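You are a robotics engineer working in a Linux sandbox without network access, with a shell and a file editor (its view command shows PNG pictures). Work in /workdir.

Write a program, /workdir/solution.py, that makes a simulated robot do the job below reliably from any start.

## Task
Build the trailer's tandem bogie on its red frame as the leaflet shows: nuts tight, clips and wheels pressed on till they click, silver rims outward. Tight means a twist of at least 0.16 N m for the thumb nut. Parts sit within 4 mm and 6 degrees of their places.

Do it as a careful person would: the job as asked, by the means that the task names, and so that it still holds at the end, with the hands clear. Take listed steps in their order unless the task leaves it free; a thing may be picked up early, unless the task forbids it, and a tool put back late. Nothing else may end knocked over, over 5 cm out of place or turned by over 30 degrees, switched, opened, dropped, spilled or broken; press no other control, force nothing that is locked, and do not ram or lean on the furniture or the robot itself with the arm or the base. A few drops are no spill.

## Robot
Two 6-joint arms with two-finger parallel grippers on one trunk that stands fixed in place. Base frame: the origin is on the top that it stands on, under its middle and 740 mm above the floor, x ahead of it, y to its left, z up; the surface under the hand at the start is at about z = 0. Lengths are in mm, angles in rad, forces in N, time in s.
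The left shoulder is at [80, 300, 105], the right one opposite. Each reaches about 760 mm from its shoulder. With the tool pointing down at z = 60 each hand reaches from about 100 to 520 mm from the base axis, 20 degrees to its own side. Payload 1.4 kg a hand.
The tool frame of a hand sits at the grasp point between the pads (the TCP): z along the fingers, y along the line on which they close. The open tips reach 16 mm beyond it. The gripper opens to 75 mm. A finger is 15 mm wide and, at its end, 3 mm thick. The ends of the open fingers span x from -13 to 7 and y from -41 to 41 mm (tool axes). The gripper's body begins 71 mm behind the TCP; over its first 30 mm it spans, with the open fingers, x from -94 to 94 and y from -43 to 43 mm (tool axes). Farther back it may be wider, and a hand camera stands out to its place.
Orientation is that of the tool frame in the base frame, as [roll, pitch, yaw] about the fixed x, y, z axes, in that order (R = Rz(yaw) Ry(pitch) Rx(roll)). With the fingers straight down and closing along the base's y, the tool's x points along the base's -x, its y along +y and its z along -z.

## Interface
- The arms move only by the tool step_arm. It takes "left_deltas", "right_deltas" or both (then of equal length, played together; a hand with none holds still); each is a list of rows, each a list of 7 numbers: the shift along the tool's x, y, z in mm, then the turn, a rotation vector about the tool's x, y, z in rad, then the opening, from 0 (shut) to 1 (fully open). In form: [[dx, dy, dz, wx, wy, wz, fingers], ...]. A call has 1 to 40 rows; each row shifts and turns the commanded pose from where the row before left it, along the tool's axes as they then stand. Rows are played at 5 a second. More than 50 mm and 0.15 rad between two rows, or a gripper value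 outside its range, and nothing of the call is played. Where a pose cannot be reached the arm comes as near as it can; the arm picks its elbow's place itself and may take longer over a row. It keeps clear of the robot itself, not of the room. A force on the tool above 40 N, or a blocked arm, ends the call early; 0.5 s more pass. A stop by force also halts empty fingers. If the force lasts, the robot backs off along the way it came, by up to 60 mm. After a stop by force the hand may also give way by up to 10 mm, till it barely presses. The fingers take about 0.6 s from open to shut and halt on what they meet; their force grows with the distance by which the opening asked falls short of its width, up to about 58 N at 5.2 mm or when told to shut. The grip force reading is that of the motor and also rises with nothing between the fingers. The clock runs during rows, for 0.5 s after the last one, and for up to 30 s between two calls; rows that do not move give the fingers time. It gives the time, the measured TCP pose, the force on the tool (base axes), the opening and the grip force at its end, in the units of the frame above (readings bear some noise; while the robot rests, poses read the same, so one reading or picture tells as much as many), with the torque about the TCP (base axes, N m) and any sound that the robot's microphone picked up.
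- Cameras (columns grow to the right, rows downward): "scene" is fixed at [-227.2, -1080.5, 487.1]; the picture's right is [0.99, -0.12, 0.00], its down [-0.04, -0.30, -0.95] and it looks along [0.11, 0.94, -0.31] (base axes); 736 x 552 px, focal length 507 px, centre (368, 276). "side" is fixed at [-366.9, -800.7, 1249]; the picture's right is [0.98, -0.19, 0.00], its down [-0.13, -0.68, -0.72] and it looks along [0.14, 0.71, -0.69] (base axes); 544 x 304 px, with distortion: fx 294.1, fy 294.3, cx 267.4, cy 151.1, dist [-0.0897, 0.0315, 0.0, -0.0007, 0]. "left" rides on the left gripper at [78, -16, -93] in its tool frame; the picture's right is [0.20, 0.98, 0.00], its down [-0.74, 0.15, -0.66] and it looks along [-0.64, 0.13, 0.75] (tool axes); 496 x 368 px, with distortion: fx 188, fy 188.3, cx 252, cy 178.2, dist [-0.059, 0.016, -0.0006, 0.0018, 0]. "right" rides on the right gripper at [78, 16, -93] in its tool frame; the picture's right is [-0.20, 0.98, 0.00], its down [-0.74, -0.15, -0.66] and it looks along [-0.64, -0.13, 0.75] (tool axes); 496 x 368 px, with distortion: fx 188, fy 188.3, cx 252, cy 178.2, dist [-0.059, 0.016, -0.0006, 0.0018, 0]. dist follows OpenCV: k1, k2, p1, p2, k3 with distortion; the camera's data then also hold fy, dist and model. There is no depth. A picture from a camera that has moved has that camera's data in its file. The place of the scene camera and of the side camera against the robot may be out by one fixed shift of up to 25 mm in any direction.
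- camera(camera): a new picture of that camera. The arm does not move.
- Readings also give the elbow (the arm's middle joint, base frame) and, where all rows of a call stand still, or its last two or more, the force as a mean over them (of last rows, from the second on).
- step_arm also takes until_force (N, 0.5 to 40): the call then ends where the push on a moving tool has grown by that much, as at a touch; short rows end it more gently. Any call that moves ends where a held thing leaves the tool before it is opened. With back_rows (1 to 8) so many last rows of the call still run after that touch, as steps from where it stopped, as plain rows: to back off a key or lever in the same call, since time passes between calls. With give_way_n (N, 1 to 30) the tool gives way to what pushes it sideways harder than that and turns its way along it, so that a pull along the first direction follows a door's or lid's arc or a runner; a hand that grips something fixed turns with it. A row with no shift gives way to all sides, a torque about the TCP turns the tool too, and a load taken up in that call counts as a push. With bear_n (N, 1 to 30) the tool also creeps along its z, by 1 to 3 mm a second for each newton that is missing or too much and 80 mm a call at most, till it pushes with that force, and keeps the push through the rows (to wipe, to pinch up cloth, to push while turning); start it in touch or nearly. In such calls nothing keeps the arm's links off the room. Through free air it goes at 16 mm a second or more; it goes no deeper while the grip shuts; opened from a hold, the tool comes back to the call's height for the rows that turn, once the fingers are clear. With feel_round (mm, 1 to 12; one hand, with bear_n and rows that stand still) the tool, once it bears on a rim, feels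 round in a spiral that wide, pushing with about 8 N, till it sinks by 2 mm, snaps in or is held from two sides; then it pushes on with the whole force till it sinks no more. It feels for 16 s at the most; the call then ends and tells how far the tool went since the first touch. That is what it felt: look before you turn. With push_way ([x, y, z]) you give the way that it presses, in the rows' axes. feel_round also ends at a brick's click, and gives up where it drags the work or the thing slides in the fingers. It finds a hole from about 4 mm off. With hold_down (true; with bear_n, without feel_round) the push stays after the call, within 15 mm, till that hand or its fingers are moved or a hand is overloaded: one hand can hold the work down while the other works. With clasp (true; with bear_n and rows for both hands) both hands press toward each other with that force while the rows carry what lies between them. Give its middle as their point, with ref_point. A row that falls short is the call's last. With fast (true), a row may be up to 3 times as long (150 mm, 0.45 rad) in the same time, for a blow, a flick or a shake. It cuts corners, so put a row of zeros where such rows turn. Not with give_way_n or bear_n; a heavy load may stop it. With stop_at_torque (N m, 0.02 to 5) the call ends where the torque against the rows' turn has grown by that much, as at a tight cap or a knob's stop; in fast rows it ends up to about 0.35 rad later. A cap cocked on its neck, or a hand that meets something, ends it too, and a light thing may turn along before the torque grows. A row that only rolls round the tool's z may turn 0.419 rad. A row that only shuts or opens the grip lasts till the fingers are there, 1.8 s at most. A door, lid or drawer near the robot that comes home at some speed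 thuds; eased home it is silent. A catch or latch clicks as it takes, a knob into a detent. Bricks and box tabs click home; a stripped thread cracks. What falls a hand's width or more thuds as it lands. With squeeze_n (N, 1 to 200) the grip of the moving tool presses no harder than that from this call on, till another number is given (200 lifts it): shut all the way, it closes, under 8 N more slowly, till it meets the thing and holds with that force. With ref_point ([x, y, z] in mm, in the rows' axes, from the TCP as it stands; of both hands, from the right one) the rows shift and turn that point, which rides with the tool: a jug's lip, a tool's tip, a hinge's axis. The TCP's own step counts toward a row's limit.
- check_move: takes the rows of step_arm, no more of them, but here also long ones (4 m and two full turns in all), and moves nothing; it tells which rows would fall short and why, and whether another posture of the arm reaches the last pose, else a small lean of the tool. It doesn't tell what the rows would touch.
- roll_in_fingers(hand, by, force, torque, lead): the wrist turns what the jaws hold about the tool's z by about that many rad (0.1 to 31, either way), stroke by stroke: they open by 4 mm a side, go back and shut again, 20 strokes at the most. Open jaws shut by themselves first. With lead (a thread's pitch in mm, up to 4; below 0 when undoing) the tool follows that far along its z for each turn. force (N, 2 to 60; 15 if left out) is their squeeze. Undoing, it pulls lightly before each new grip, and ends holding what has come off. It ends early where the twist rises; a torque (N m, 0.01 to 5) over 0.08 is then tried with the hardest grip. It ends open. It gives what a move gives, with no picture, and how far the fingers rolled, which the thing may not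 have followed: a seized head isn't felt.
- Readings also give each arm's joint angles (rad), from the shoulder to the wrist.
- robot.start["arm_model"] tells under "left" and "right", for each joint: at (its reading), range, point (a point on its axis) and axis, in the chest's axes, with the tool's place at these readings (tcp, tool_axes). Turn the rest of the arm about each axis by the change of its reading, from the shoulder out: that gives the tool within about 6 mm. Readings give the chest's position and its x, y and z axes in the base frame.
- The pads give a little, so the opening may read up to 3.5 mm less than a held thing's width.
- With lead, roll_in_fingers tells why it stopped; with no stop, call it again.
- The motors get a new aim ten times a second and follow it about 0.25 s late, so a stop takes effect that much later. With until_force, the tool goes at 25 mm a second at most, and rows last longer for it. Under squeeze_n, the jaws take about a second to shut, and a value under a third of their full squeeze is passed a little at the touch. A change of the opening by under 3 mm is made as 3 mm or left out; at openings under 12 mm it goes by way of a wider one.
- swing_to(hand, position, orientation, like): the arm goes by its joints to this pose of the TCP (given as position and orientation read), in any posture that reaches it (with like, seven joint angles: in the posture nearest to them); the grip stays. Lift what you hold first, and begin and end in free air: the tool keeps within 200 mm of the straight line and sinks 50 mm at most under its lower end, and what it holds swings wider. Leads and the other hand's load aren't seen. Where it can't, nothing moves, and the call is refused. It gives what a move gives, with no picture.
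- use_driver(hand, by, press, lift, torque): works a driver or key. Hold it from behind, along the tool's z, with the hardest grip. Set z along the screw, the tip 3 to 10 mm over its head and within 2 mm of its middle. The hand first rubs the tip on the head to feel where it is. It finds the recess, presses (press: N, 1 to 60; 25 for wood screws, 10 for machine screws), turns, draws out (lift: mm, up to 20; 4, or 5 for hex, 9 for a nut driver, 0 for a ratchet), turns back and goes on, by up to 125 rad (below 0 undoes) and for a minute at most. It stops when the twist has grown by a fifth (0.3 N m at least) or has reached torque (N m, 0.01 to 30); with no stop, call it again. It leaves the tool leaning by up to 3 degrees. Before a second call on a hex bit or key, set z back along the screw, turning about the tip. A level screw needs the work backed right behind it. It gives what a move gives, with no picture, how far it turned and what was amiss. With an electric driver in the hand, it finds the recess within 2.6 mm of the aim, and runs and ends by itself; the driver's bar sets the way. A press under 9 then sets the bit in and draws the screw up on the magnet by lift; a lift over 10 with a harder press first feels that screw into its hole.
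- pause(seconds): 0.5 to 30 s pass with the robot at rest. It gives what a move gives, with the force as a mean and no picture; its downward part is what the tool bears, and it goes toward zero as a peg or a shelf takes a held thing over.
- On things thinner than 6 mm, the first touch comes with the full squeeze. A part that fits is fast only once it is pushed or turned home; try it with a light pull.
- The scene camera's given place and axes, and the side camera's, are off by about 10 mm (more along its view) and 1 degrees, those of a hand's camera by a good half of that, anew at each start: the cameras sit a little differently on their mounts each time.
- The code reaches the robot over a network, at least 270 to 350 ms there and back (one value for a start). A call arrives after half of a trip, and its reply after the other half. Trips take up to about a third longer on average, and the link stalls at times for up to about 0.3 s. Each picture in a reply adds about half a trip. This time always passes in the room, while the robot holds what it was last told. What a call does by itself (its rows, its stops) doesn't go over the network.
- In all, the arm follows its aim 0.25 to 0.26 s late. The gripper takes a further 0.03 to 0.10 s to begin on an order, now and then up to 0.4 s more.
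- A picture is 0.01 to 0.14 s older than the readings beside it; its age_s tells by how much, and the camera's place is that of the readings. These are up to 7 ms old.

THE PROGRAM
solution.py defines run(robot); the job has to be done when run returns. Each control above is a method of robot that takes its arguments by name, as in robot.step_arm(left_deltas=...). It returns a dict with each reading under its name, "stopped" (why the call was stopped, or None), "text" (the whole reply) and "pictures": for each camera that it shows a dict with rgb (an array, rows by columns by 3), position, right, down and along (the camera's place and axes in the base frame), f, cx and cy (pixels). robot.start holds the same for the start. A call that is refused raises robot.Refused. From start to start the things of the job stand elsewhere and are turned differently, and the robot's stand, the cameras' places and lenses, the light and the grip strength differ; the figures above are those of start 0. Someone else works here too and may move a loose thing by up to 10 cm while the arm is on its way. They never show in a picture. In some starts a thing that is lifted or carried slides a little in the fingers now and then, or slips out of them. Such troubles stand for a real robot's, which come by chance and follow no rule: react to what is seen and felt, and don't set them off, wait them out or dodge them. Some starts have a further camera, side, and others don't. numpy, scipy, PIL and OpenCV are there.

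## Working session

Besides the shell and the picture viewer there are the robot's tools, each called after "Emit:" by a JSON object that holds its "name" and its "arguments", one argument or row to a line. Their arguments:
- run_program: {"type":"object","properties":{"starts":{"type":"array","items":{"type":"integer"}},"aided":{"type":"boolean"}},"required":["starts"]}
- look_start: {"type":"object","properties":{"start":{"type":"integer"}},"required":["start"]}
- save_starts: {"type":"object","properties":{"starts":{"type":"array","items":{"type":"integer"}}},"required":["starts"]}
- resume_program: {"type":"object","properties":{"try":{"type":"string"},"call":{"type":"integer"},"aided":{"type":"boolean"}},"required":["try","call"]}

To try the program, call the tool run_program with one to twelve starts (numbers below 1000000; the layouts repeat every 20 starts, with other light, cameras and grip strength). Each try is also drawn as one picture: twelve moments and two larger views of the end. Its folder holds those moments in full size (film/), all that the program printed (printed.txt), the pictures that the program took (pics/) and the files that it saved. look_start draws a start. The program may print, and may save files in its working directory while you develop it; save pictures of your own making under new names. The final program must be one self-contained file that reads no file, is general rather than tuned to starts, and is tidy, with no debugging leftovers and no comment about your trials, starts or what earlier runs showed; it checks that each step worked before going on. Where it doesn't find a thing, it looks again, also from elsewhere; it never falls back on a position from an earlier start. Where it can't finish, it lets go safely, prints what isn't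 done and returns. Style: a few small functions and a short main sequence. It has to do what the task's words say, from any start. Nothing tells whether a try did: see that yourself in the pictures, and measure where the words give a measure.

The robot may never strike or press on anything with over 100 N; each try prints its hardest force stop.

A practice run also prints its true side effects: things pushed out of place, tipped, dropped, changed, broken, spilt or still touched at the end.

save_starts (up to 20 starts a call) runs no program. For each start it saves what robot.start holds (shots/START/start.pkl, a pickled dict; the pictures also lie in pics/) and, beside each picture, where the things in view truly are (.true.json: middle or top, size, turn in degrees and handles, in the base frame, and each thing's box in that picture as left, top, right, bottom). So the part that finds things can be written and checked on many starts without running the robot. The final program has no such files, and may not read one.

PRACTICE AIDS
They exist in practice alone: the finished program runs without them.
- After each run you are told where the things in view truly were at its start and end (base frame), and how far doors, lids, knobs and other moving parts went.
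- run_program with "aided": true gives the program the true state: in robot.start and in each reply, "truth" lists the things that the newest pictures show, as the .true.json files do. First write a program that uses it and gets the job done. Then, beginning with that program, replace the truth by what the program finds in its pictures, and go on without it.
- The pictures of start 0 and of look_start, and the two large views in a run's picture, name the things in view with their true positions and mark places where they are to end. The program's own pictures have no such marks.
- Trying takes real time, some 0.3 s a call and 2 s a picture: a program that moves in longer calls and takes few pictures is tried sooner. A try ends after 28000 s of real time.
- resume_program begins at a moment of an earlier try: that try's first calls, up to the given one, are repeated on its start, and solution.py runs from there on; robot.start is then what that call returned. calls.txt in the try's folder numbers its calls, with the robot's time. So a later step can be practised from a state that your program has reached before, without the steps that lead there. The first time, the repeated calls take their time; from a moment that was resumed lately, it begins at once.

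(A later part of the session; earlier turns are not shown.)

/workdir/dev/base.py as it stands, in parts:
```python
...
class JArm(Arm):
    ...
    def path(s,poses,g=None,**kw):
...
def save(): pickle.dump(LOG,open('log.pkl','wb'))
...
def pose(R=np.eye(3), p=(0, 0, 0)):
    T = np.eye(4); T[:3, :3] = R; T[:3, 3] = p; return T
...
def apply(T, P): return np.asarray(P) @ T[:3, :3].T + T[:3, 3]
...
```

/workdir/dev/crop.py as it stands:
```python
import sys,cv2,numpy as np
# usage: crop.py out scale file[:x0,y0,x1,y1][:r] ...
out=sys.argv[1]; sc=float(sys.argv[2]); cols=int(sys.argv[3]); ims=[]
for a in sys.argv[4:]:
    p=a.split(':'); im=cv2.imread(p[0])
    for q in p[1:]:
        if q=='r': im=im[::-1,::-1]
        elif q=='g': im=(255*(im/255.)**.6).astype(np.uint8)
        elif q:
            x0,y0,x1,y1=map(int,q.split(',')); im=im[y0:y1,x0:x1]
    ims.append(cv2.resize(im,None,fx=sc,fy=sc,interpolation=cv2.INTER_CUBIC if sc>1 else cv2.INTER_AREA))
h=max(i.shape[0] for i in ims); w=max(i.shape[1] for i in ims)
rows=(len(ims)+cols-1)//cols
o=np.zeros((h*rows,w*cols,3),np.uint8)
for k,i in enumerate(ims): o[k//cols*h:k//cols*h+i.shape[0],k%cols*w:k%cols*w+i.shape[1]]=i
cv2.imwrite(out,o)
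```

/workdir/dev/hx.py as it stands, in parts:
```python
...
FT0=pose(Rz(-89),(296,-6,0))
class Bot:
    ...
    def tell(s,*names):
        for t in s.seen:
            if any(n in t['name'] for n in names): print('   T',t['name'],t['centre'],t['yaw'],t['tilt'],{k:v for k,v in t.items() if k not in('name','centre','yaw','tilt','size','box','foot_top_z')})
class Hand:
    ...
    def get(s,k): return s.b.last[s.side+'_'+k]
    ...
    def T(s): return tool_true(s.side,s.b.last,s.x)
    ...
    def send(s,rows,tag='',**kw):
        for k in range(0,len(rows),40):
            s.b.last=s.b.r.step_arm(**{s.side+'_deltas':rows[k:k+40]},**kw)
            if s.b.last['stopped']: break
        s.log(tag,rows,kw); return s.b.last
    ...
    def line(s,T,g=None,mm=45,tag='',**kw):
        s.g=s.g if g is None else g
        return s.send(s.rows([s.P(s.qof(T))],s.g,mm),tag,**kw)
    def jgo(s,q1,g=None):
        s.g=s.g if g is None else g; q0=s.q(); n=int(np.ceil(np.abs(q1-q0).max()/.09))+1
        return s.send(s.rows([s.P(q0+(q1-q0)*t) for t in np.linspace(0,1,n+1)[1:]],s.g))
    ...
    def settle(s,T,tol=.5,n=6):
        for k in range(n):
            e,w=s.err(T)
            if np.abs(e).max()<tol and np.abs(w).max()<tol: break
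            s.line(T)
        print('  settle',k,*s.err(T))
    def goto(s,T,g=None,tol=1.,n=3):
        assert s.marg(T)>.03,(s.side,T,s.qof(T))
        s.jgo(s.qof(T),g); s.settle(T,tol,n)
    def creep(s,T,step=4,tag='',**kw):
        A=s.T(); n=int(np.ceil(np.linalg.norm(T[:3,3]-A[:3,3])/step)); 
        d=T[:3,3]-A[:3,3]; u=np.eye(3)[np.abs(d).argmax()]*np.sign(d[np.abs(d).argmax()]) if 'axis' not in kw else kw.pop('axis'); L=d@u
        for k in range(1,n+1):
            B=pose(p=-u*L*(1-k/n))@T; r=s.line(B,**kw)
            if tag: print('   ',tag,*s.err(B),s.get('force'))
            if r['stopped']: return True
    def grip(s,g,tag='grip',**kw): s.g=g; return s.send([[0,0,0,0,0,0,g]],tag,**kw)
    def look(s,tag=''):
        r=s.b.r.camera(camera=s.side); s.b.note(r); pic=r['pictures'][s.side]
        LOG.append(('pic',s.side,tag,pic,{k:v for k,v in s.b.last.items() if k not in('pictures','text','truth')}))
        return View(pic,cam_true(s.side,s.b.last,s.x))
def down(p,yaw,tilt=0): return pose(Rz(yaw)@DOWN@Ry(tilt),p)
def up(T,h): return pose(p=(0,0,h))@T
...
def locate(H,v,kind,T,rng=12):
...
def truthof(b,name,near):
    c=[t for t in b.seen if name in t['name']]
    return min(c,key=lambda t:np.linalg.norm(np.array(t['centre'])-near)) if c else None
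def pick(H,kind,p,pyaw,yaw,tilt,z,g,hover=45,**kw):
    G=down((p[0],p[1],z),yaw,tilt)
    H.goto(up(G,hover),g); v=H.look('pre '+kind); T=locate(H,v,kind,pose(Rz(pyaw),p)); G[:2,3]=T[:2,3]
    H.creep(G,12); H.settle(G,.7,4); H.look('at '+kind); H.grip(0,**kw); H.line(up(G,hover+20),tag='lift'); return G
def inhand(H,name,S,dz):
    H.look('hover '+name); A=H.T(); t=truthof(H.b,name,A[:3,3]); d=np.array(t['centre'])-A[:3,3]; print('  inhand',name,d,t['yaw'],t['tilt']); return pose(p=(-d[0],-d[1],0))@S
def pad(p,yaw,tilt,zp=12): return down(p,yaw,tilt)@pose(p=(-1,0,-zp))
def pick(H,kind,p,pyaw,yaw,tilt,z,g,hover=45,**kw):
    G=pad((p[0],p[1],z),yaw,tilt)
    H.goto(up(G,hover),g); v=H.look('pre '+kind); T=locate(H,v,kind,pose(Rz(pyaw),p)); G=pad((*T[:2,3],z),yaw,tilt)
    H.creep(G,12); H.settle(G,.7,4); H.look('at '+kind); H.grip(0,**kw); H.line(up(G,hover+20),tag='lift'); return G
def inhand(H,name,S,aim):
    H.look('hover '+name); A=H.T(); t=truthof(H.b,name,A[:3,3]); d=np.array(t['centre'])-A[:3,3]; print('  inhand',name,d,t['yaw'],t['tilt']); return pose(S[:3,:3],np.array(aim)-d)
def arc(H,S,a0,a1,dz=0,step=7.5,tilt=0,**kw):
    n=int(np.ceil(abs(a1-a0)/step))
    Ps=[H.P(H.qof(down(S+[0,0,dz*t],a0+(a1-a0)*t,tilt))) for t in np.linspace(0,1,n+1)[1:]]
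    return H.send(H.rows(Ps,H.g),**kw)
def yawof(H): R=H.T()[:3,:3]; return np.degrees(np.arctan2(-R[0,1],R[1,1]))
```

Emit:
{"name": "resume_program", "arguments": {
  "try": "012_start0",
  "call": 275,
  "aided": true
}}

```text
start 0: the program ran to its end; ended at 495 s after 42 calls; force stops 0; side effects: bg nut0 is still touched; picture: runs/013_start0/film.png
truly, at the start (base frame, mm): bogie frame middle [296.0, -6.0, 35.0], turned -89.0 degrees; leaf spring middle [484.0, 436.0, 11.0], turned 146.0 degrees; clamp washer middle [536.0, 302.0, 4.0], turned 71.0 degrees; leaf spring middle [263.0, 142.0, 11.0], turned 58.0 degrees; clamp washer middle [412.0, 546.0, 4.0], turned 48.0 degrees; axle middle [236.0, -311.0, 16.0], turned -2.0 degrees; axle middle [444.0, -175.0, 23.0], turned -95.0 degrees; thumb nut middle [477.0, 40.0, 6.0], turned -29.0 degrees; thumb nut middle [482.0, -54.0, 6.0], turned 23.0 degrees; trailer wheel middle [243.0, 324.0, 50.0], turned -96.0 degrees; trailer wheel middle [259.0, -117.0, 50.0], turned -105.0 degrees; trailer wheel middle [237.0, 267.0, 50.0], turned -96.0 degrees; trailer wheel middle [244.0, -173.0, 50.0], turned -105.0 degrees; axle clip middle [316.0, 315.0, 7.0], turned -34.0 degrees; axle clip middle [223.0, 420.0, 7.0], turned -148.0 degrees; axle clip middle [598.0, 330.0, 7.0], turned 138.0 degrees
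truly, at the end (base frame, mm): bogie frame middle [296.0, -6.0, 35.0], turned -89.0 degrees; leaf spring middle [297.0, -40.0, 51.0], turned 92.0 degrees; clamp washer middle [296.0, -40.0, 56.0], turned 72.0 degrees; leaf spring middle [295.0, 28.0, 51.0], turned 91.0 degrees; axle middle [236.0, -311.0, 16.0], turned -2.0 degrees; axle middle [444.0, -175.0, 23.0], turned -95.0 degrees; thumb nut middle [295.0, 28.0, 65.0], turned -29.0 degrees; thumb nut middle [482.0, -54.0, 6.0], turned 23.0 degrees; trailer wheel middle [243.0, 324.0, 50.0], turned -96.0 degrees; trailer wheel middle [259.0, -117.0, 50.0], turned -105.0 degrees; trailer wheel middle [237.0, 267.0, 50.0], turned -96.0 degrees; trailer wheel middle [244.0, -173.0, 50.0], turned -105.0 degrees; axle clip middle [223.0, 420.0, 7.0], turned -148.0 degrees; model toolbox middle [235.0, -438.0, 16.0], turned -90.0 degrees; tail lamp middle [242.0, -500.0, 20.0], turned -90.0 degrees; wheel cradle middle [251.0, -145.0, 11.0], turned -105.0 degrees
  settle 2 [ 0.38 -0.16 -0.75] [-0.05 -0.16  0.14]
turn l t 394.1 p [295.64  28.04  80.11] F [3.0, -5.6, 0.5] M [0.12, 0.07, 0.08] o 24.2 11.3 | None []
yaw -139.13732483799214
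  settle 1 [0.58 0.22 0.48] [ 0.36 -0.03 -0.02]
turn l t 409.9 p [294.95  27.38  80.31] F [2.2, -3.7, 2.8] M [-0.06, 0.07, 0.07] o 24.2 11.4 | None []
yaw -138.61921113171812
  settle 2 [ 0.19  0.34 -0.62] [ 0.05 -0.01  0.49]
turn l t 427.6 p [294.96  27.49  79.92] F [2.8, -3.7, 0.4] M [-0.04, -0.06, 0.05] o 24.2 15.7 | None []
yaw -139.01706341697925
  settle 1 [ 0.38 -0.15  0.26] [ 0.16 -0.14  0.2 ]
turn l t 443.4 p [295.16  27.5   78.72] F [2.3, -4.3, 2.1] M [0.12, 0.04, 0.08] o 24.2 11.4 | None []
yaw -138.9040574169927
  settle 1 [-0.52  0.27  0.74] [-0.03 -0.28 -0.44]
turn l t 459.1 p [295.94  28.66  78.46] F [-0.5, -0.7, -0.9] M [-0.08, -0.08, 0.06] o 24.2 11.7 | None []
yaw -138.8419906623014
  settle 2 [-1.02  0.45  1.47] [-0.08 -0.04 -0.03]
turn l t 477.0 p [295.44  27.76  79.09] F [2.5, -3.5, 3.4] M [-0.04, -0.03, 0.08] o 24.2 10.7 | None []
yaw -138.59982599670235
  settle 2 [-0.72  0.67  0.86] [-0.13 -0.16  0.19]
turn l t 494.2 p [294.77  24.93  78.73] F [-0.2, 1.7, -2.2] M [-0.01, 0.07, -0.03] o 22.9 13.6 | stopped in row 20 (left hand): the torque grew by the amount asked; the commanded pose is now the measured one ['stopped in row 20 (left hand): the torque grew by the amount asked; the commanded pose is now the measured one']
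yaw -102.67144659779738
   T bogie frame [296.0, -6.0, 35.0] -89.0 0 {}
   T thumb nut [295.0, 28.0, 65.0] -29.0 0 {}
   T thumb nut [482.0, -54.0, 6.0] 23.0 0 {}
```

```bash
cd /workdir; tail -1 runs/013_start0/calls.txt; cat > solution.py <<'E'
import sys; sys.path.insert(0,'/workdir/dev')
from hx import *
def run(robot):
    b=Bot(robot); L,R=b.L,b.R
    L.grip(0,squeeze_n=200)
    for k in range(16):
        L.send([[0,0,0,0,0,np.radians(1.5),0]]+[[0,0,0,0,0,0,0]]*3)
        v=L.look(); n=truthof(b,'nut',L.T()[:3,3]); f=truthof(b,'frame',np.zeros(3))
        print(k,'yaw %.2f'%yawof(L),L.T()[:3,3],L.get('force'),L.get('wrist_torque'),n['yaw'],f['yaw'],f['centre'])
    save()
E
```

```text
317 494.6 s camera
```

Emit:
{"name": "resume_program", "arguments": {
  "try": "013_start0",
  "call": 317,
  "aided": true
}}

```text
start 0: the program ran to its end; ended at 532 s after 33 calls; force stops 0; side effects: bg nut0 is still touched; picture: runs/014_start0/film.png
truly, at the start (base frame, mm): bogie frame middle [296.0, -6.0, 35.0], turned -89.0 degrees; leaf spring middle [484.0, 436.0, 11.0], turned 146.0 degrees; clamp washer middle [536.0, 302.0, 4.0], turned 71.0 degrees; leaf spring middle [263.0, 142.0, 11.0], turned 58.0 degrees; clamp washer middle [412.0, 546.0, 4.0], turned 48.0 degrees; axle middle [236.0, -311.0, 16.0], turned -2.0 degrees; axle middle [444.0, -175.0, 23.0], turned -95.0 degrees; thumb nut middle [477.0, 40.0, 6.0], turned -29.0 degrees; thumb nut middle [482.0, -54.0, 6.0], turned 23.0 degrees; trailer wheel middle [243.0, 324.0, 50.0], turned -96.0 degrees; trailer wheel middle [259.0, -117.0, 50.0], turned -105.0 degrees; trailer wheel middle [237.0, 267.0, 50.0], turned -96.0 degrees; trailer wheel middle [244.0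, -173.0, 50.0], turned -105.0 degrees; axle clip middle [316.0, 315.0, 7.0], turned -34.0 degrees; axle clip middle [223.0, 420.0, 7.0], turned -148.0 degrees; axle clip middle [598.0, 330.0, 7.0], turned 138.0 degrees
truly, at the end (base frame, mm): bogie frame middle [296.0, -6.0, 35.0], turned -89.0 degrees; leaf spring middle [297.0, -40.0, 51.0], turned 92.0 degrees; leaf spring middle [295.0, 28.0, 51.0], turned 91.0 degrees; clamp washer middle [296.0, 28.0, 56.0], turned 16.0 degrees; axle middle [236.0, -311.0, 16.0], turned -2.0 degrees; axle middle [444.0, -175.0, 23.0], turned -95.0 degrees; thumb nut middle [295.0, 28.0, 65.0], turned -48.0 degrees; thumb nut middle [482.0, -54.0, 6.0], turned 23.0 degrees; trailer wheel middle [243.0, 324.0, 50.0], turned -96.0 degrees; trailer wheel middle [259.0, -117.0, 50.0], turned -105.0 degrees; trailer wheel middle [237.0, 267.0, 50.0], turned -96.0 degrees; trailer wheel middle [244.0, -173.0, 50.0], turned -105.0 degrees; axle clip middle [223.0, 420.0, 7.0], turned -148.0 degrees; model toolbox middle [235.0, -438.0, 16.0], turned -90.0 degrees; tail lamp middle [242.0, -500.0, 20.0], turned -90.0 degrees; wheel cradle middle [251.0, -145.0, 11.0], turned -105.0 degrees
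grip l t 496.3 p [295.06  25.02  78.93] F [-0.5, 0.1, 0.2] M [-0.05, -0.13, 0.04] o 22.2 57.5 | None []
0 yaw -102.79 [294.87  24.73  78.91] [0.6, -2.5, 1.4] [0.07, 0.05, 0.17] -29.0 -89.0 [296.0, -6.0, 35.0]
1 yaw -103.19 [294.37  24.54  79.02] [-0.3, -1.1, 0.3] [-0.15, -0.28, 0.24] -30.0 -89.0 [296.0, -6.0, 35.0]
2 yaw -104.27 [294.76  24.83  78.9 ] [-0.4, -2.2, 1.9] [-0.18, -0.26, 0.33] -31.0 -89.0 [296.0, -6.0, 35.0]
3 yaw -105.47 [294.65  24.72  78.98] [-0.5, -2.8, 2.8] [-0.18, -0.37, 0.31] -32.0 -89.0 [296.0, -6.0, 35.0]
4 yaw -107.08 [294.45  24.53  78.93] [0.6, -3.3, 1.6] [-0.15, -0.24, 0.35] -34.0 -89.0 [296.0, -6.0, 35.0]
5 yaw -108.40 [294.15  24.14  78.88] [1.9, -3.5, 2.8] [0.1, 0.05, 0.32] -35.0 -89.0 [296.0, -6.0, 35.0]
6 yaw -110.12 [294.14  24.23  78.92] [2.1, -4.8, 3.2] [0.18, 0.14, 0.34] -37.0 -89.0 [296.0, -6.0, 35.0]
7 yaw -111.20 [293.93  24.23  78.87] [0.4, -2.5, 3.1] [-0.08, -0.1, 0.38] -38.0 -89.0 [296.0, -6.0, 35.0]
8 yaw -112.58 [293.93  24.23  78.83] [1.1, -3.9, 2.5] [-0.04, -0.02, 0.42] -39.0 -89.0 [296.0, -6.0, 35.0]
9 yaw -113.90 [293.82  24.23  78.89] [1.1, -2.7, 2.5] [-0.08, -0.07, 0.45] -41.0 -89.0 [296.0, -6.0, 35.0]
10 yaw -115.56 [293.71  24.33  78.84] [1.7, -3.1, 2.9] [-0.05, -0.05, 0.44] -42.0 -89.0 [296.0, -6.0, 35.0]
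11 yaw -116.42 [293.61  24.33  78.82] [1.8, -1.6, 2.2] [-0.1, 0.0, 0.52] -43.0 -89.0 [296.0, -6.0, 35.0]
12 yaw -118.08 [293.6   24.42  78.76] [0.3, -4.6, 2.3] [0.0, 0.03, 0.53] -45.0 -89.0 [296.0, -6.0, 35.0]
13 yaw -118.88 [293.6   24.43  78.75] [-0.5, -1.7, 2.0] [-0.26, -0.24, 0.55] -45.0 -89.0 [296.0, -6.0, 35.0]
14 yaw -120.37 [293.29  24.53  78.92] [0.3, -2.6, 2.0] [-0.3, -0.19, 0.51] -47.0 -89.0 [296.0, -6.0, 35.0]
15 yaw -122.09 [293.27  24.62  78.87] [0.8, -2.4, 2.1] [-0.04, -0.03, 0.59] -48.0 -89.0 [296.0, -6.0, 35.0]
```

```bash
cd /workdir
cat > solution.py <<'E'
import sys; sys.path.insert(0,'/workdir/dev')
from hx import *
def run(robot):
    b=Bot(robot); L,R=b.L,b.R
    L.grip(.5); L.line(up(L.T(),50)); L.jgo(SURVEY[0]); L.jgo(PARK)
    R.jgo(SURVEY[0])
    pick(R,'nut',(482,-54,0),0,35,-25,7,.55)
    R.jgo(SURVEY[0])
    aim=apply(FT0,(34,0,65.5)); S=pad(aim+[0,0,2],35,-25)
    R.goto(up(S,24),tol=.4,n=6); S=inhand(R,'nut',S,aim); R.settle(up(S,16),.4)
    R.creep(up(S,2),2,tag='d',until_force=8); R.look('in'); b.tell('nut')
    R.grip(.5); R.line(up(S,30))
    S=apply(FT0,(34,0,71+12)); a0,a1=140,-55
    R.goto(up(down(S,a0),20)); R.creep(down(S,a0),5)
    for k in range(14):
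        if k: arc(R,S,yawof(R),a0)
        R.settle(down(S,a0),1.2,2)
        R.grip(0,squeeze_n=15,tag=''); r=arc(R,S,a0,a1,-.5,stop_at_torque=.2); print('yaw',yawof(R),R.get('wrist_torque'))
        if r['stopped']: break
        R.grip(.5,tag=''); S[2]-=.54
    R.grip(0,squeeze_n=200)
    for k in range(10):
        R.send([[0,0,0,0,0,np.radians(2),0]]+[[0,0,0,0,0,0,0]]*3); print(yawof(R),R.get('wrist_torque'))
        if R.get('wrist_torque')[2]>.35: break
    R.grip(.5); R.line(up(R.T(),50)); R.look('nuts'); b.tell('nut','frame')
    R.jgo(SURVEY[0])
    save()
E
sed -n '330,336p' runs/014_start0/calls.txt
```

```text
330 509.3 s camera
331 511.1 s step_arm
332 511.4 s camera
333 513.4 s step_arm
334 513.7 s camera
335 515.6 s step_arm
336 516.0 s camera
```

Emit:
{"name": "resume_program", "arguments": {
  "try": "014_start0",
  "call": 334,
  "aided": true
}}

```text
start 0: the program ran to its end; ended at 794 s after 122 calls; force stops 0; side effects: none; picture: runs/015_start0/film.png
truly, at the start (base frame, mm): bogie frame middle [296.0, -6.0, 35.0], turned -89.0 degrees; leaf spring middle [484.0, 436.0, 11.0], turned 146.0 degrees; clamp washer middle [536.0, 302.0, 4.0], turned 71.0 degrees; leaf spring middle [263.0, 142.0, 11.0], turned 58.0 degrees; clamp washer middle [412.0, 546.0, 4.0], turned 48.0 degrees; axle middle [236.0, -311.0, 16.0], turned -2.0 degrees; axle middle [444.0, -175.0, 23.0], turned -95.0 degrees; thumb nut middle [477.0, 40.0, 6.0], turned -29.0 degrees; thumb nut middle [482.0, -54.0, 6.0], turned 23.0 degrees; trailer wheel middle [243.0, 324.0, 50.0], turned -96.0 degrees; trailer wheel middle [259.0, -117.0, 50.0], turned -105.0 degrees; trailer wheel middle [237.0, 267.0, 50.0], turned -96.0 degrees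; trailer wheel middle [244.0, -173.0, 50.0], turned -105.0 degrees; axle clip middle [316.0, 315.0, 7.0], turned -34.0 degrees; axle clip middle [223.0, 420.0, 7.0], turned -148.0 degrees; axle clip middle [598.0, 330.0, 7.0], turned 138.0 degrees
truly, at the end (base frame, mm): bogie frame middle [296.0, -6.0, 35.0], turned -89.0 degrees; leaf spring middle [297.0, -40.0, 51.0], turned 92.0 degrees; clamp washer middle [296.0, -40.0, 56.0], turned 71.0 degrees; leaf spring middle [295.0, 28.0, 51.0], turned 91.0 degrees; clamp washer middle [296.0, 28.0, 56.0], turned 17.0 degrees; axle middle [236.0, -311.0, 16.0], turned -2.0 degrees; axle middle [444.0, -175.0, 23.0], turned -95.0 degrees; thumb nut middle [295.0, 28.0, 65.0], turned -38.0 degrees; thumb nut middle [297.0, -40.0, 65.0], turned 10.0 degrees; trailer wheel middle [243.0, 324.0, 50.0], turned -96.0 degrees; trailer wheel middle [259.0, -117.0, 50.0], turned -105.0 degrees; trailer wheel middle [237.0, 267.0, 50.0], turned -96.0 degrees; trailer wheel middle [244.0, -173.0, 50.0], turned -105.0 degrees; axle clip middle [316.0, 315.0, 7.0], turned -34.0 degrees; wheel cradle middle [251.0, -145.0, 11.0], turned -105.0 degrees; model fire extinguisher middle [240.0, -385.0, 22.0], turned -90.0 degrees
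    d [1.28 1.86 3.17] [ 0.4  -0.39 -0.02] [0.2, 1.0, 1.3]
    d [ 0.32 -0.09  0.38] [ 0.03 -0.03 -0.05] [-0.3, 0.0, 0.8]
    d [0.13 0.39 0.09] [-0.01 -0.06  0.04] [-0.4, 1.7, 3.2]
    d [0.33 0.19 1.81] [ 0.03 -0.03 -0.05] [0.7, -0.2, 3.5]
    d [ 0.63 -0.12  3.43] [ 0.03 -0.03 -0.05] [-0.1, 1.4, 7.7]
   T thumb nut [295.0, 28.0, 65.0] -38.0 0 {}
   T thumb nut [297.0, -40.0, 71.0] 16.0 0 {}
grip r t 573.2 p [292.46 -43.51  77.89] F [0.1, 0.5, 0.9] M [-0.03, 0.04, -0.01] o 37.4 0.1 | None []
  settle 1 [-0.01  0.63  0.45] [0.02 0.3  0.23]
  settle 1 [-0.67 -1.21 -2.21] [-0.24  0.2  -0.22]
yaw -53.89040131595185 [0.04, -0.11, 0.08]
  settle 1 [ 0.11 -0.09  0.22] [ 0.04  0.   -0.06]
yaw -54.13204461831858 [-0.11, 0.09, 0.09]
  settle 1 [0.6  0.6  0.32] [ 0.43  0.15 -0.29]
yaw -54.06977665657557 [0.07, -0.11, 0.05]
  settle 1 [0.33 1.29 0.98] [ 0.25 -0.08  0.33]
yaw -54.12162348473849 [-0.03, -0.07, 0.06]
  settle 1 [-1.07  0.38 -0.2 ] [ 0.18  0.19 -0.12]
yaw -53.671743373315785 [-0.03, -0.11, 0.07]
  settle 1 [-0.85  0.36  0.13] [0.41 0.16 0.22]
yaw -53.90092283140272 [-0.06, -0.04, 0.04]
  settle 1 [0.24 0.76 0.78] [0.35 0.07 0.22]
yaw -53.672771193542275 [-0.04, -0.11, 0.06]
  settle 1 [ 0.74  0.36 -0.63] [-0.04 -0.01 -0.06]
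yaw -54.00925235528797 [-0.1, 0.09, 0.05]
  settle 1 [ 0.75  0.54 -0.11] [ 0.25 -0.07  0.28]
yaw -53.94777509793541 [0.05, -0.08, 0.05]
  settle 1 [-1.03  0.75  0.02] [0.06 0.05 0.28]
yaw -53.77981956393919 [0.02, -0.14, 0.09]
  settle 1 [0.56 0.83 0.16] [ 0.34 -0.07  0.22]
yaw -54.07169346578314 [0.0, -0.14, 0.06]
  settle 1 [ 0.06  0.83 -0.01] [0.35 0.06 0.16]
 r t 778.5 p [296.5  -39.34  76.85] F [-0.3, 0.6, 1.1] M [0.01, -0.08, 0.01] o 22.9 11.9 | stopped in row 9 (right hand): the torque grew by the amount asked; the commanded pose is now the measured one ['stopped in row 9 (right hand): the torque grew by the amount asked; the commanded pose is now the measured one']
yaw 80.69304103436751 [0.01, -0.08, 0.01]
grip r t 779.7 p [296.6  -39.45  76.95] F [1.9, 3.0, 1.0] M [-0.11, 0.07, 0.05] o 22.2 57.1 | None []
80.52387254890904 [-0.08, 0.01, 0.18]
79.09064009959563 [0.08, 0.25, 0.29]
77.82660621197887 [0.06, 0.25, 0.31]
75.99223720551763 [0.07, 0.26, 0.31]
73.9856052851161 [0.03, 0.24, 0.39]
grip r t 789.3 p [295.69 -39.38  77.76] F [1.0, 2.4, 0.7] M [-0.02, -0.01, 0.08] o 37.4 0.1 | None []
   T bogie frame [296.0, -6.0, 35.0] -89.0 0 {}
   T thumb nut [295.0, 28.0, 65.0] -38.0 0 {}
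   T thumb nut [297.0, -40.0, 65.0] 10.0 0 {}
```

```bash
cd /workdir; cat > solution.py <<'E'
import sys; sys.path.insert(0,'/workdir/dev')
from hx import *
def run(robot):
    b=Bot(robot); L,R=b.L,b.R
    for p,pyaw,yaw,tilt,sy,t2 in (((444,-175,23),-95,85,0,52.4,0),((236,-311,16),-2,-2,0,-52.4,0)):
        G=pad(p,yaw,tilt,11)
        R.goto(up(G,70),.45); v=R.look('pre axle'); T=locate(R,v,'axle',pose(Rz(pyaw),p),7); G=pad(T[:3,3],yaw,tilt,11)
        R.creep(G,12); R.settle(G,.7,4); R.look('at axle'); R.grip(0,squeeze_n=200); R.line(up(G,100),tag='lift')
        aim=apply(FT0,(0,sy,57)); S=pad(aim,91,t2,11)
        R.goto(up(S,60)); R.goto(up(S,22),tol=.4,n=6); S=inhand(R,'axle',S,aim); R.settle(up(S,16),.4)
        R.creep(up(S,0),3,tag='d',until_force=8); R.look('in'); b.tell('axle')
        R.grip(.35); R.line(up(S,80)); R.look('after'); b.tell('axle','frame')
    R.jgo(SURVEY[0]); R.jgo(PARK); L.jgo(SURVEY[0])
    save()
E
tail -1 runs/015_start0/calls.txt
```

```text
456 794.2 s step_arm
```

Emit:
{"name": "resume_program", "arguments": {
  "try": "015_start0",
  "call": 456,
  "aided": true
}}

```text
start 0: the program crashed; ended at 815 s after 18 calls; force stops 0; side effects: bg axle1 is still touched; picture: runs/016_start0/film.png
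truly, at the start (base frame, mm): bogie frame middle [296.0, -6.0, 35.0], turned -89.0 degrees; leaf spring middle [484.0, 436.0, 11.0], turned 146.0 degrees; clamp washer middle [536.0, 302.0, 4.0], turned 71.0 degrees; leaf spring middle [263.0, 142.0, 11.0], turned 58.0 degrees; clamp washer middle [412.0, 546.0, 4.0], turned 48.0 degrees; axle middle [236.0, -311.0, 16.0], turned -2.0 degrees; axle middle [444.0, -175.0, 23.0], turned -95.0 degrees; thumb nut middle [477.0, 40.0, 6.0], turned -29.0 degrees; thumb nut middle [482.0, -54.0, 6.0], turned 23.0 degrees; trailer wheel middle [243.0, 324.0, 50.0], turned -96.0 degrees; trailer wheel middle [259.0, -117.0, 50.0], turned -105.0 degrees; trailer wheel middle [237.0, 267.0, 50.0], turned -96.0 degrees; trailer wheel middle [244.0, -173.0, 50.0], turned -105.0 degrees; axle clip middle [316.0, 315.0, 7.0], turned -34.0 degrees; axle clip middle [223.0, 420.0, 7.0], turned -148.0 degrees; axle clip middle [598.0, 330.0, 7.0], turned 138.0 degrees
truly, at the end (base frame, mm): bogie frame middle [296.0, -6.0, 35.0], turned -89.0 degrees; leaf spring middle [297.0, -40.0, 51.0], turned 92.0 degrees; clamp washer middle [296.0, -40.0, 56.0], turned 71.0 degrees; leaf spring middle [295.0, 28.0, 51.0], turned 91.0 degrees; clamp washer middle [296.0, 28.0, 56.0], turned 17.0 degrees; axle middle [236.0, -311.0, 16.0], turned -2.0 degrees; axle middle [443.0, -175.0, 110.0], turned -95.0 degrees; thumb nut middle [295.0, 28.0, 65.0], turned -38.0 degrees; thumb nut middle [297.0, -40.0, 65.0], turned 10.0 degrees; trailer wheel middle [243.0, 324.0, 50.0], turned -96.0 degrees; trailer wheel middle [259.0, -117.0, 50.0], turned -105.0 degrees; trailer wheel middle [237.0, 267.0, 50.0], turned -96.0 degrees;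 trailer wheel middle [244.0, -173.0, 50.0], turned -105.0 degrees; axle clip middle [316.0, 315.0, 7.0], turned -34.0 degrees; axle clip middle [223.0, 420.0, 7.0], turned -148.0 degrees; axle clip middle [281.0, 453.0, 7.0], turned -55.0 degrees
  settle 2 [-1.62  0.32 -5.1 ] [-0.35  0.95  0.26]
  locate axle -2.0 0.0
  settle 3 [-0.77 -0.27 -1.12] [-0.06  0.08 -0.05]
grip r t 813.7 p [ 441.71 -174.27   32.98] F [-2.7, -1.2, -0.1] M [0.01, -0.01, -0.04] o 9.2 58.3 | None []
lift r t 815.1 p [ 441.43 -173.98  120.09] F [-4.3, -2.0, -3.5] M [0.01, -0.05, -0.02] o 9.2 58.0 | None ['right hand out of reach, approached as far as the arm can: row 3 (row 3: joint 4 at its end (1 is at the shoulder); short by 8.0 mm and 0.0 rad)']
Traceback (most recent call last):
  File "solution.py", line 10, in run
    R.goto(up(S,60)); R.goto(up(S,22),tol=.4,n=6); S=inhand(R,'axle',S,aim); R.settle(up(S,16),.4)
    ~~~~~~^^^^^^^^^^
  File "/workdir/dev/hx.py", line 57, in goto
    assert s.marg(T)>.03,(s.side,T,s.qof(T))
           ^^^^^^^^^^^^^
AssertionError: ('right', array([[  0.02,  -1.  ,   0.  , 348.37],
       [ -1.  ,  -0.02,   0.  ,  -4.09],
       [  0.  ,   0.  ,  -1.  , 128.  ],
       [  0.  ,   0.  ,   0.  ,   1.  ]]), array([ 0.85,  0.81,  0.67,  1.67,  1.53, -0.81]))
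```

```bash
cd /workdir; cat > solution.py <<'E'
import sys; sys.path.insert(0,'/workdir/dev')
from hx import *
def run(robot):
    b=Bot(robot); L,R=b.L,b.R
    for p,pyaw,yaw,tilt,sy,t2 in ((None,-95,85,0,52.4,0),((236,-311,16),-2,-2,-10,-52.4,-10)):
        if p:
            G=pad(p,yaw,tilt,11)
            R.jgo(SURVEY[0])
            R.goto(up(G,70),.45); v=R.look('pre axle'); T=locate(R,v,'axle',pose(Rz(pyaw),p),7); G=pad(T[:3,3],yaw,tilt,11)
            R.creep(G,12); R.settle(G,.7,4); R.look('at axle'); R.grip(0,squeeze_n=200); R.line(up(G,125),tag='lift')
        aim=apply(FT0,(0,sy,57)); S=pad(aim,91,t2,11)
        if p: R.goto(up(S,70)@pose(Ry(-10)))
        R.goto(up(S,30),tol=.6,n=4); S=inhand(R,'axle',S,aim); R.settle(up(S,16),.4)
        R.creep(up(S,0),3,tag='d',until_force=8); R.look('in'); b.tell('axle')
        R.grip(.35); R.line(up(S,60)@pose(Ry(-15))); R.look('after'); b.tell('axle','frame')
    R.jgo(SURVEY[0]); R.jgo(PARK); L.jgo(SURVEY[0])
    save()
E
tail -1 runs/016_start0/calls.txt
```

```text
474 815.1 s step_arm
```

Emit:
{"name": "resume_program", "arguments": {
  "try": "016_start0",
  "call": 474,
  "aided": true
}}

```text
start 0: the program crashed; ended at 816 s after 0 calls; force stops 0; side effects: none; picture: runs/017_start0/film.png
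truly, at the start (base frame, mm): bogie frame middle [296.0, -6.0, 35.0], turned -89.0 degrees; leaf spring middle [484.0, 436.0, 11.0], turned 146.0 degrees; clamp washer middle [536.0, 302.0, 4.0], turned 71.0 degrees; leaf spring middle [263.0, 142.0, 11.0], turned 58.0 degrees; clamp washer middle [412.0, 546.0, 4.0], turned 48.0 degrees; axle middle [236.0, -311.0, 16.0], turned -2.0 degrees; axle middle [444.0, -175.0, 23.0], turned -95.0 degrees; thumb nut middle [477.0, 40.0, 6.0], turned -29.0 degrees; thumb nut middle [482.0, -54.0, 6.0], turned 23.0 degrees; trailer wheel middle [243.0, 324.0, 50.0], turned -96.0 degrees; trailer wheel middle [259.0, -117.0, 50.0], turned -105.0 degrees; trailer wheel middle [237.0, 267.0, 50.0], turned -96.0 degrees; trailer wheel middle [244.0, -173.0, 50.0], turned -105.0 degrees; axle clip middle [316.0, 315.0, 7.0], turned -34.0 degrees; axle clip middle [223.0, 420.0, 7.0], turned -148.0 degrees; axle clip middle [598.0, 330.0, 7.0], turned 138.0 degrees
truly, at the end (base frame, mm): bogie frame middle [296.0, -6.0, 35.0], turned -89.0 degrees; leaf spring middle [297.0, -40.0, 51.0], turned 92.0 degrees; clamp washer middle [296.0, -40.0, 56.0], turned 71.0 degrees; leaf spring middle [295.0, 28.0, 51.0], turned 91.0 degrees; clamp washer middle [296.0, 28.0, 56.0], turned 17.0 degrees; axle middle [236.0, -311.0, 16.0], turned -2.0 degrees; axle middle [435.0, -171.0, 27.0], turned -114.0 degrees; thumb nut middle [295.0, 28.0, 65.0], turned -38.0 degrees; thumb nut middle [297.0, -40.0, 65.0], turned 10.0 degrees; trailer wheel middle [243.0, 324.0, 50.0], turned -96.0 degrees; trailer wheel middle [259.0, -117.0, 50.0], turned -105.0 degrees; trailer wheel middle [237.0, 267.0, 50.0], turned -96.0 degrees;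 trailer wheel middle [244.0, -173.0, 50.0], turned -105.0 degrees; axle clip middle [316.0, 315.0, 7.0], turned -34.0 degrees; axle clip middle [223.0, 420.0, 7.0], turned -148.0 degrees; axle clip middle [281.0, 453.0, 7.0], turned -55.0 degrees
Traceback (most recent call last):
  File "solution.py", line 13, in run
    R.goto(up(S,30),tol=.6,n=4); S=inhand(R,'axle',S,aim); R.settle(up(S,16),.4)
    ~~~~~~^^^^^^^^^^^^^^^^^^^^^
  File "/workdir/dev/hx.py", line 57, in goto
    assert s.marg(T)>.03,(s.side,T,s.qof(T))
           ^^^^^^^^^^^^^
AssertionError: ('right', array([[  0.02,  -1.  ,   0.  , 348.37],
       [ -1.  ,  -0.02,   0.  ,  -4.09],
       [  0.  ,   0.  ,  -1.  ,  98.  ],
       [  0.  ,   0.  ,   0.  ,   1.  ]]), array([ 0.86,  0.75,  0.89,  1.51,  1.53, -0.81]))
```

```bash
cd /workdir; ls runs/017_start0/film runs/017_start0 runs/016_start0/film; tail -3 runs/017_start0/calls.txt; python dev/crop.py dev/v.png 1 2 $(ls runs/016_start0/film/* | tail -2) $(ls runs/017_start0/film/* | tail -2)
```

```text
runs/016_start0/film:
00_513s.png
01_541s.png
02_571s.png
03_571s.png
04_604s.png
05_637s.png
06_671s.png
07_707s.png
08_747s.png
09_747s.png
10_788s.png
11_815s.png

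runs/017_start0:
calls.txt
film
film.png
printed.txt
solution.py

runs/017_start0/film:
00_791s.png
01_791s.png
02_791s.png
03_791s.png
04_791s.png
05_791s.png
06_816s.png
07_816s.png
08_816s.png
09_816s.png
10_816s.png
11_816s.png
472 812.3 s camera
473 813.7 s step_arm
474 815.7 s step_arm
```

View /workdir/dev/v.png

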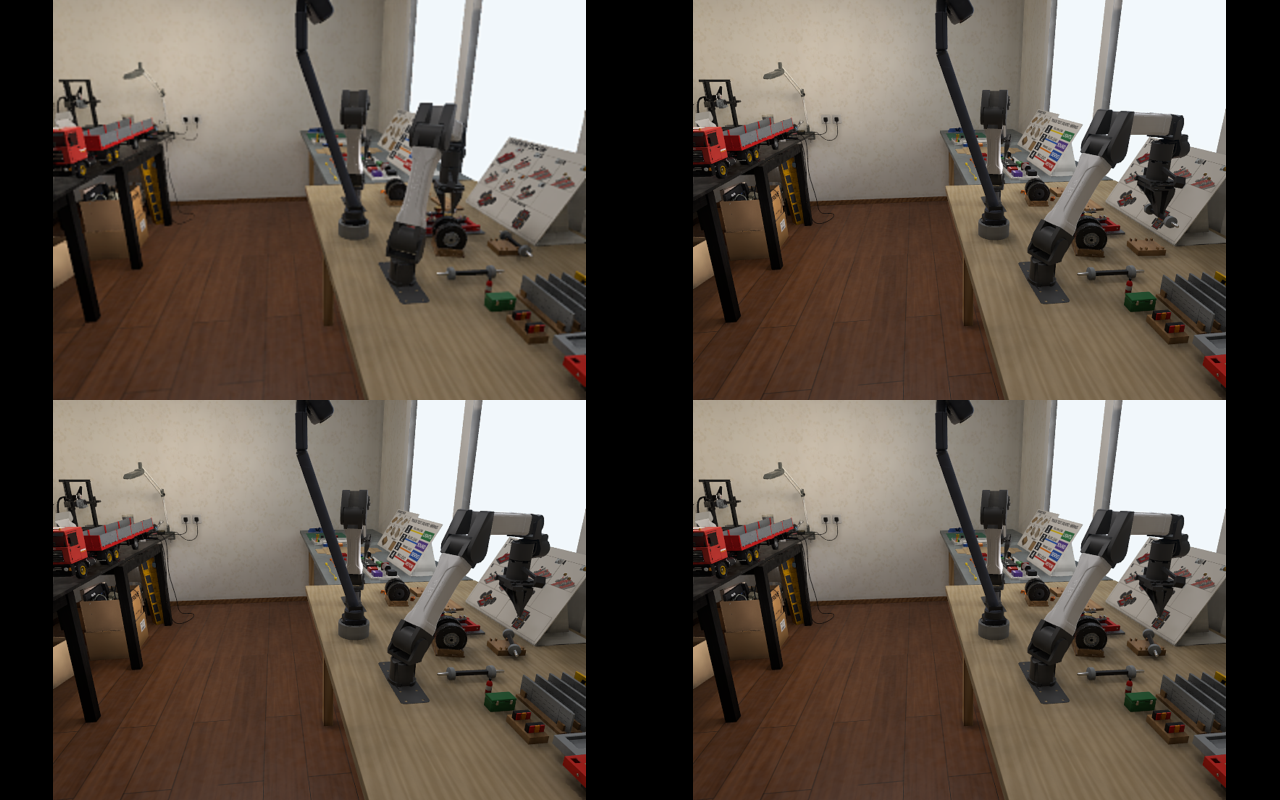

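```bash
cd /workdir
cat > solution.py <<'E'
import sys; sys.path.insert(0,'/workdir/dev')
from hx import *
def run(robot):
    b=Bot(robot); L,R=b.L,b.R
    R.line(up(R.T(),70),tag='lift')
    for p,pyaw,yaw,tilt,sy,t2 in ((None,-95,85,0,52.4,0),((236,-311,16),-2,-2,-10,-52.4,-10)):
        if p:
            G=pad(p,yaw,tilt,11)
            R.jgo(SURVEY[0])
            R.goto(up(G,70),.45); v=R.look('pre axle'); T=locate(R,v,'axle',pose(Rz(pyaw),p),7); G=pad(T[:3,3],yaw,tilt,11)
            R.creep(G,12); R.settle(G,.7,4); R.look('at axle'); R.grip(0,squeeze_n=200); R.line(up(G,125),tag='lift')
        aim=apply(FT0,(0,sy,57)); S=pad(aim,91,t2,11)
        R.goto(up(S,70 if p else 45)@pose(Ry(-10)))
        R.goto(up(S,22),tol=.6,n=4); S=inhand(R,'axle',S,aim); R.settle(up(S,16),.4)
        R.creep(up(S,0),3,tag='d',until_force=8); R.look('in'); b.tell('axle')
        R.grip(.35); R.line(up(S,60)@pose(Ry(-15))); R.look('after'); b.tell('axle','frame')
    R.jgo(SURVEY[0]); R.jgo(PARK); L.jgo(SURVEY[0])
    save()
E
```

```text
(no output)
```

Emit:
{"name": "resume_program", "arguments": {
  "try": "016_start0",
  "call": 473,
  "aided": true
}}

```text
start 0: the program ran to its end; ended at 897 s after 65 calls; force stops 0; side effects: none; picture: runs/018_start0/film.png
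truly, at the start (base frame, mm): bogie frame middle [296.0, -6.0, 35.0], turned -89.0 degrees; leaf spring middle [484.0, 436.0, 11.0], turned 146.0 degrees; clamp washer middle [536.0, 302.0, 4.0], turned 71.0 degrees; leaf spring middle [263.0, 142.0, 11.0], turned 58.0 degrees; clamp washer middle [412.0, 546.0, 4.0], turned 48.0 degrees; axle middle [236.0, -311.0, 16.0], turned -2.0 degrees; axle middle [444.0, -175.0, 23.0], turned -95.0 degrees; thumb nut middle [477.0, 40.0, 6.0], turned -29.0 degrees; thumb nut middle [482.0, -54.0, 6.0], turned 23.0 degrees; trailer wheel middle [243.0, 324.0, 50.0], turned -96.0 degrees; trailer wheel middle [259.0, -117.0, 50.0], turned -105.0 degrees; trailer wheel middle [237.0, 267.0, 50.0], turned -96.0 degrees; trailer wheel middle [244.0, -173.0, 50.0], turned -105.0 degrees; axle clip middle [316.0, 315.0, 7.0], turned -34.0 degrees; axle clip middle [223.0, 420.0, 7.0], turned -148.0 degrees; axle clip middle [598.0, 330.0, 7.0], turned 138.0 degrees
truly, at the end (base frame, mm): bogie frame middle [296.0, -6.0, 35.0], turned -89.0 degrees; leaf spring middle [297.0, -40.0, 51.0], turned 92.0 degrees; leaf spring middle [295.0, 28.0, 51.0], turned 91.0 degrees; axle middle [236.0, -311.0, 16.0], turned -2.0 degrees; axle middle [348.0, -4.0, 57.0], turned -88.0 degrees; thumb nut middle [295.0, 28.0, 65.0], turned -38.0 degrees; trailer wheel middle [243.0, 324.0, 50.0], turned -96.0 degrees; trailer wheel middle [259.0, -117.0, 50.0], turned -105.0 degrees; trailer wheel middle [237.0, 267.0, 50.0], turned -96.0 degrees; trailer wheel middle [244.0, -173.0, 50.0], turned -105.0 degrees; axle clip middle [223.0, 420.0, 7.0], turned -148.0 degrees; axle clip middle [281.0, 453.0, 7.0], turned -55.0 degrees;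 wheel cradle middle [240.0, 295.0, 11.0], turned -96.0 degrees; tail lamp middle [242.0, -500.0, 20.0], turned -90.0 degrees; model toolbox middle [235.0, -438.0, 16.0], turned -90.0 degrees; tail lamp middle [242.0, -540.0, 20.0], turned -90.0 degrees
 the arm can: row 1 (row 1: the arm would meet the robot's body; short by 29.0 mm and 0.017 rad)"]
 r t 848.9 p [ 233.23 -311.99   54.04] F [-0.2, -0.3, 2.3] M [-0.02, 0.06, -0.01] o 33.2 0.0 | None ["right hand out of reach, approached as far as the arm can: row 1 (row 1: the arm would meet the robot's body; short by 29.0 mm and 0.017 rad)"]
 r t 849.9 p [ 233.23 -311.89   54.04] F [-0.5, 0.1, 1.5] M [0.01, 0.03, -0.01] o 33.2 0.1 | None ["right hand out of reach, approached as far as the arm can: row 1 (row 1: the arm would meet the robot's body; short by 27.0 mm and 0.017 rad)"]
 r t 851.0 p [ 233.13 -311.89   53.94] F [0.2, 0.4, 2.3] M [-0.02, 0.04, -0.02] o 33.2 0.1 | None ["right hand out of reach, approached as far as the arm can: row 1 (row 1: the arm would meet the robot's body; short by 27.0 mm and 0.017 rad)"]
 r t 852.0 p [ 233.13 -311.89   53.94] F [-0.3, -0.2, 1.1] M [-0.01, 0.06, 0.0] o 33.2 0.1 | None ["right hand out of reach, approached as far as the arm can: row 1 (row 1: the arm would meet the robot's body; short by 26.0 mm and 0.017 rad)"]
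  settle 3 [ 0.06 -0.93 26.94] [-0.18 -0.46 -0.13]
grip r t 853.7 p [ 233.02 -311.99   53.74] F [-0.6, 0.1, 1.6] M [-0.01, 0.08, 0.0] o 0.0 41.2 | None []
lift r t 855.1 p [ 232.77 -312.24  149.12] F [-2.5, -0.2, -2.7] M [0.0, -0.06, 0.0] o 0.0 41.3 | None []
  settle 2 [-0.29  1.61  0.01] [0.39 0.14 0.18]
  settle 3 [-0.33  0.25 -1.01] [-0.32  0.05 -0.14]
  inhand axle [104.71   3.59 -31.99] -88.0 0
  settle 5 [-0.69 -0.84  0.14] [ 0.01 -0.05 -0.09]
    d [-0.08 -0.96  1.8 ] [-0.12  0.05 -0.19] [-1.2, -0.9, 1.0]
    d [1.03 2.49 2.18] [ 0.29 -0.13  0.18] [-0.1, -0.9, 0.5]
    d [ 0.43 -0.01 -1.81] [-0.12 -0.06  0.19] [-0.5, -0.6, 1.1]
    d [0.03 0.29 0.47] [-0.01 -0.05  0.25] [-0.6, 0.3, 1.7]
    d [-0.63 -0.14  0.26] [-0.24  0.04  0.04] [0.4, -0.3, 0.6]
    d [-0.27 -0.51 -1.74] [-0.12  0.05 -0.02] [1.3, 0.5, 0.5]
   T axle [236.0, -311.0, 16.0] -2.0 0 {}
   T axle [348.0, -4.0, 57.0] -88.0 0 {}
   T axle clip [223.0, 420.0, 7.0] -148.0 0 {}
   T axle clip [598.0, 330.0, 7.0] 138.0 0 {}
   T axle clip [281.0, 453.0, 7.0] -55.0 0 {}
grip r t 883.0 p [138.54 -11.12  86.45] F [0.5, 1.2, 1.2] M [-0.04, 0.02, -0.02] o 26.0 0.1 | None []
   T bogie frame [296.0, -6.0, 35.0] -89.0 0 {}
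   T axle [236.0, -311.0, 16.0] -2.0 0 {}
   T axle [348.0, -4.0, 57.0] -88.0 0 {}
   T axle clip [316.0, 315.0, 7.0] -34.0 0 {}
   T axle clip [223.0, 420.0, 7.0] -148.0 0 {}
   T axle clip [598.0, 330.0, 7.0] 138.0 0 {}
```

```bash
cd /workdir; grep -n camera runs/018_start0/calls.txt | sed -n '/^4[89]/p;/^5/p'; cat > solution.py <<'E'
import sys; sys.path.insert(0,'/workdir/dev')
from hx import *
def run(robot):
    b=Bot(robot); L,R=b.L,b.R
    for p,pyaw,yaw,tilt,sy,t2 in (((236,-311,16),-2,-2,12,-52.4,12),):
        G=pad(p,yaw,tilt,11)
        R.jgo(SURVEY[0])
        R.goto(up(G,70),.45); v=R.look('pre axle'); T=locate(R,v,'axle',pose(Rz(pyaw),p),7); G=pad(T[:3,3],yaw,tilt,11)
        R.creep(G,12); R.settle(G,.7,4); R.look('at axle'); R.grip(0,squeeze_n=200); R.line(up(G,125)@pose(Ry(-15)),tag='lift')
        aim=apply(FT0,(0,sy,57)); S=pad(aim,91,t2,11)
        R.goto(up(S,80)@pose(Ry(-25)))
        R.goto(up(S,22),tol=.6,n=4); S=inhand(R,'axle',S,aim); R.settle(up(S,16),.4)
        R.creep(up(S,0),3,tag='d',until_force=8); R.look('in'); b.tell('axle ')
        R.grip(.35); R.line(up(S,30)); R.line(up(S,70)@pose(Ry(-20))); R.look('after')
    R.jgo(SURVEY[0]); R.jgo(PARK); L.jgo(SURVEY[0])
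    # clip
    p=(316,315,0); G=pick(L,'clip',p,-34,-34,-10,8,.55,70)
    L.look('clip held')
    save()
E
```

```text
56:56 69.3 s camera
482:482 824.0 s camera
487:487 829.1 s camera
490:490 832.4 s camera
496:496 841.2 s camera
507:507 852.3 s camera
519:519 867.9 s camera
532:532 881.6 s camera
535:535 884.6 s camera
```

```bash
cd /workdir; sed -i "s/p=(316,315,0); G=pick(L,'clip',p,-34,-34,-10,8,.55,70)/p=(281,453,2); G=pick(L,'clip',p,-55,-55,0,9,.55,60)/" solution.py
```

```text
(no output)
```

Emit:
{"name": "resume_program", "arguments": {
  "try": "018_start0",
  "call": 490,
  "aided": true
}}

```text
start 0: the program crashed; ended at 858 s after 19 calls; force stops 0; side effects: bg axle0 is still touched; picture: runs/019_start0/film.png
truly, at the start (base frame, mm): bogie frame middle [296.0, -6.0, 35.0], turned -89.0 degrees; leaf spring middle [484.0, 436.0, 11.0], turned 146.0 degrees; clamp washer middle [536.0, 302.0, 4.0], turned 71.0 degrees; leaf spring middle [263.0, 142.0, 11.0], turned 58.0 degrees; clamp washer middle [412.0, 546.0, 4.0], turned 48.0 degrees; axle middle [236.0, -311.0, 16.0], turned -2.0 degrees; axle middle [444.0, -175.0, 23.0], turned -95.0 degrees; thumb nut middle [477.0, 40.0, 6.0], turned -29.0 degrees; thumb nut middle [482.0, -54.0, 6.0], turned 23.0 degrees; trailer wheel middle [243.0, 324.0, 50.0], turned -96.0 degrees; trailer wheel middle [259.0, -117.0, 50.0], turned -105.0 degrees; trailer wheel middle [237.0, 267.0, 50.0], turned -96.0 degrees; trailer wheel middle [244.0, -173.0, 50.0], turned -105.0 degrees; axle clip middle [316.0, 315.0, 7.0], turned -34.0 degrees; axle clip middle [223.0, 420.0, 7.0], turned -148.0 degrees; axle clip middle [598.0, 330.0, 7.0], turned 138.0 degrees
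truly, at the end (base frame, mm): bogie frame middle [296.0, -6.0, 35.0], turned -89.0 degrees; leaf spring middle [297.0, -40.0, 51.0], turned 92.0 degrees; leaf spring middle [295.0, 28.0, 51.0], turned 91.0 degrees; clamp washer middle [296.0, 28.0, 56.0], turned 17.0 degrees; axle middle [244.0, -1.0, 133.0], turned 92.0 degrees; axle middle [442.0, -173.0, 23.0], turned -95.0 degrees; thumb nut middle [295.0, 28.0, 65.0], turned -38.0 degrees; thumb nut middle [297.0, -40.0, 65.0], turned 10.0 degrees; trailer wheel middle [243.0, 324.0, 50.0], turned -96.0 degrees; trailer wheel middle [259.0, -117.0, 50.0], turned -105.0 degrees; trailer wheel middle [237.0, 267.0, 50.0], turned -96.0 degrees; trailer wheel middle [244.0, -173.0, 50.0], turned -105.0 degrees; axle clip middle [223.0, 420.0, 7.0], turned -148.0 degrees; axle clip middle [598.0, 330.0, 7.0], turned 138.0 degrees; axle clip middle [281.0, 453.0, 7.0], turned -55.0 degrees; wheel cradle middle [251.0, -145.0, 11.0], turned -105.0 degrees
  settle 2 [-0.4   0.63 -1.75] [-0.04  0.42 -0.01]
  locate axle -4.0 0.0
  settle 0 [-0.23 -0.35 -0.59] [-0.06 -0.09  0.06]
grip r t 849.5 p [ 234.82 -311.17   25.16] F [0.4, -0.1, 2.1] M [-0.04, -0.07, -0.03] o 9.2 58.1 | None []
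lift r t 850.9 p [ 236.39 -312.27  140.29] F [-1.3, -0.1, -3.2] M [-0.01, -0.05, 0.0] o 9.2 58.3 | None []
  settle 2 [-0.45  0.51 -1.68] [-0.11  0.    0.18]
Traceback (most recent call last):
  File "solution.py", line 12, in run
    R.goto(up(S,22),tol=.6,n=4); S=inhand(R,'axle',S,aim); R.settle(up(S,16),.4)
    ~~~~~~^^^^^^^^^^^^^^^^^^^^^
  File "/workdir/dev/hx.py", line 57, in goto
    assert s.marg(T)>.03,(s.side,T,s.qof(T))
           ^^^^^^^^^^^^^
AssertionError: ('right', array([[  0.02,  -1.  ,   0.  , 243.55],
       [ -0.98,  -0.02,  -0.21,  -3.65],
       [  0.21,   0.  ,  -0.98,  89.55],
       [  0.  ,   0.  ,   0.  ,   1.  ]]), array([ 1.1 ,  0.65,  1.14,  1.54,  1.62, -0.56]))
```

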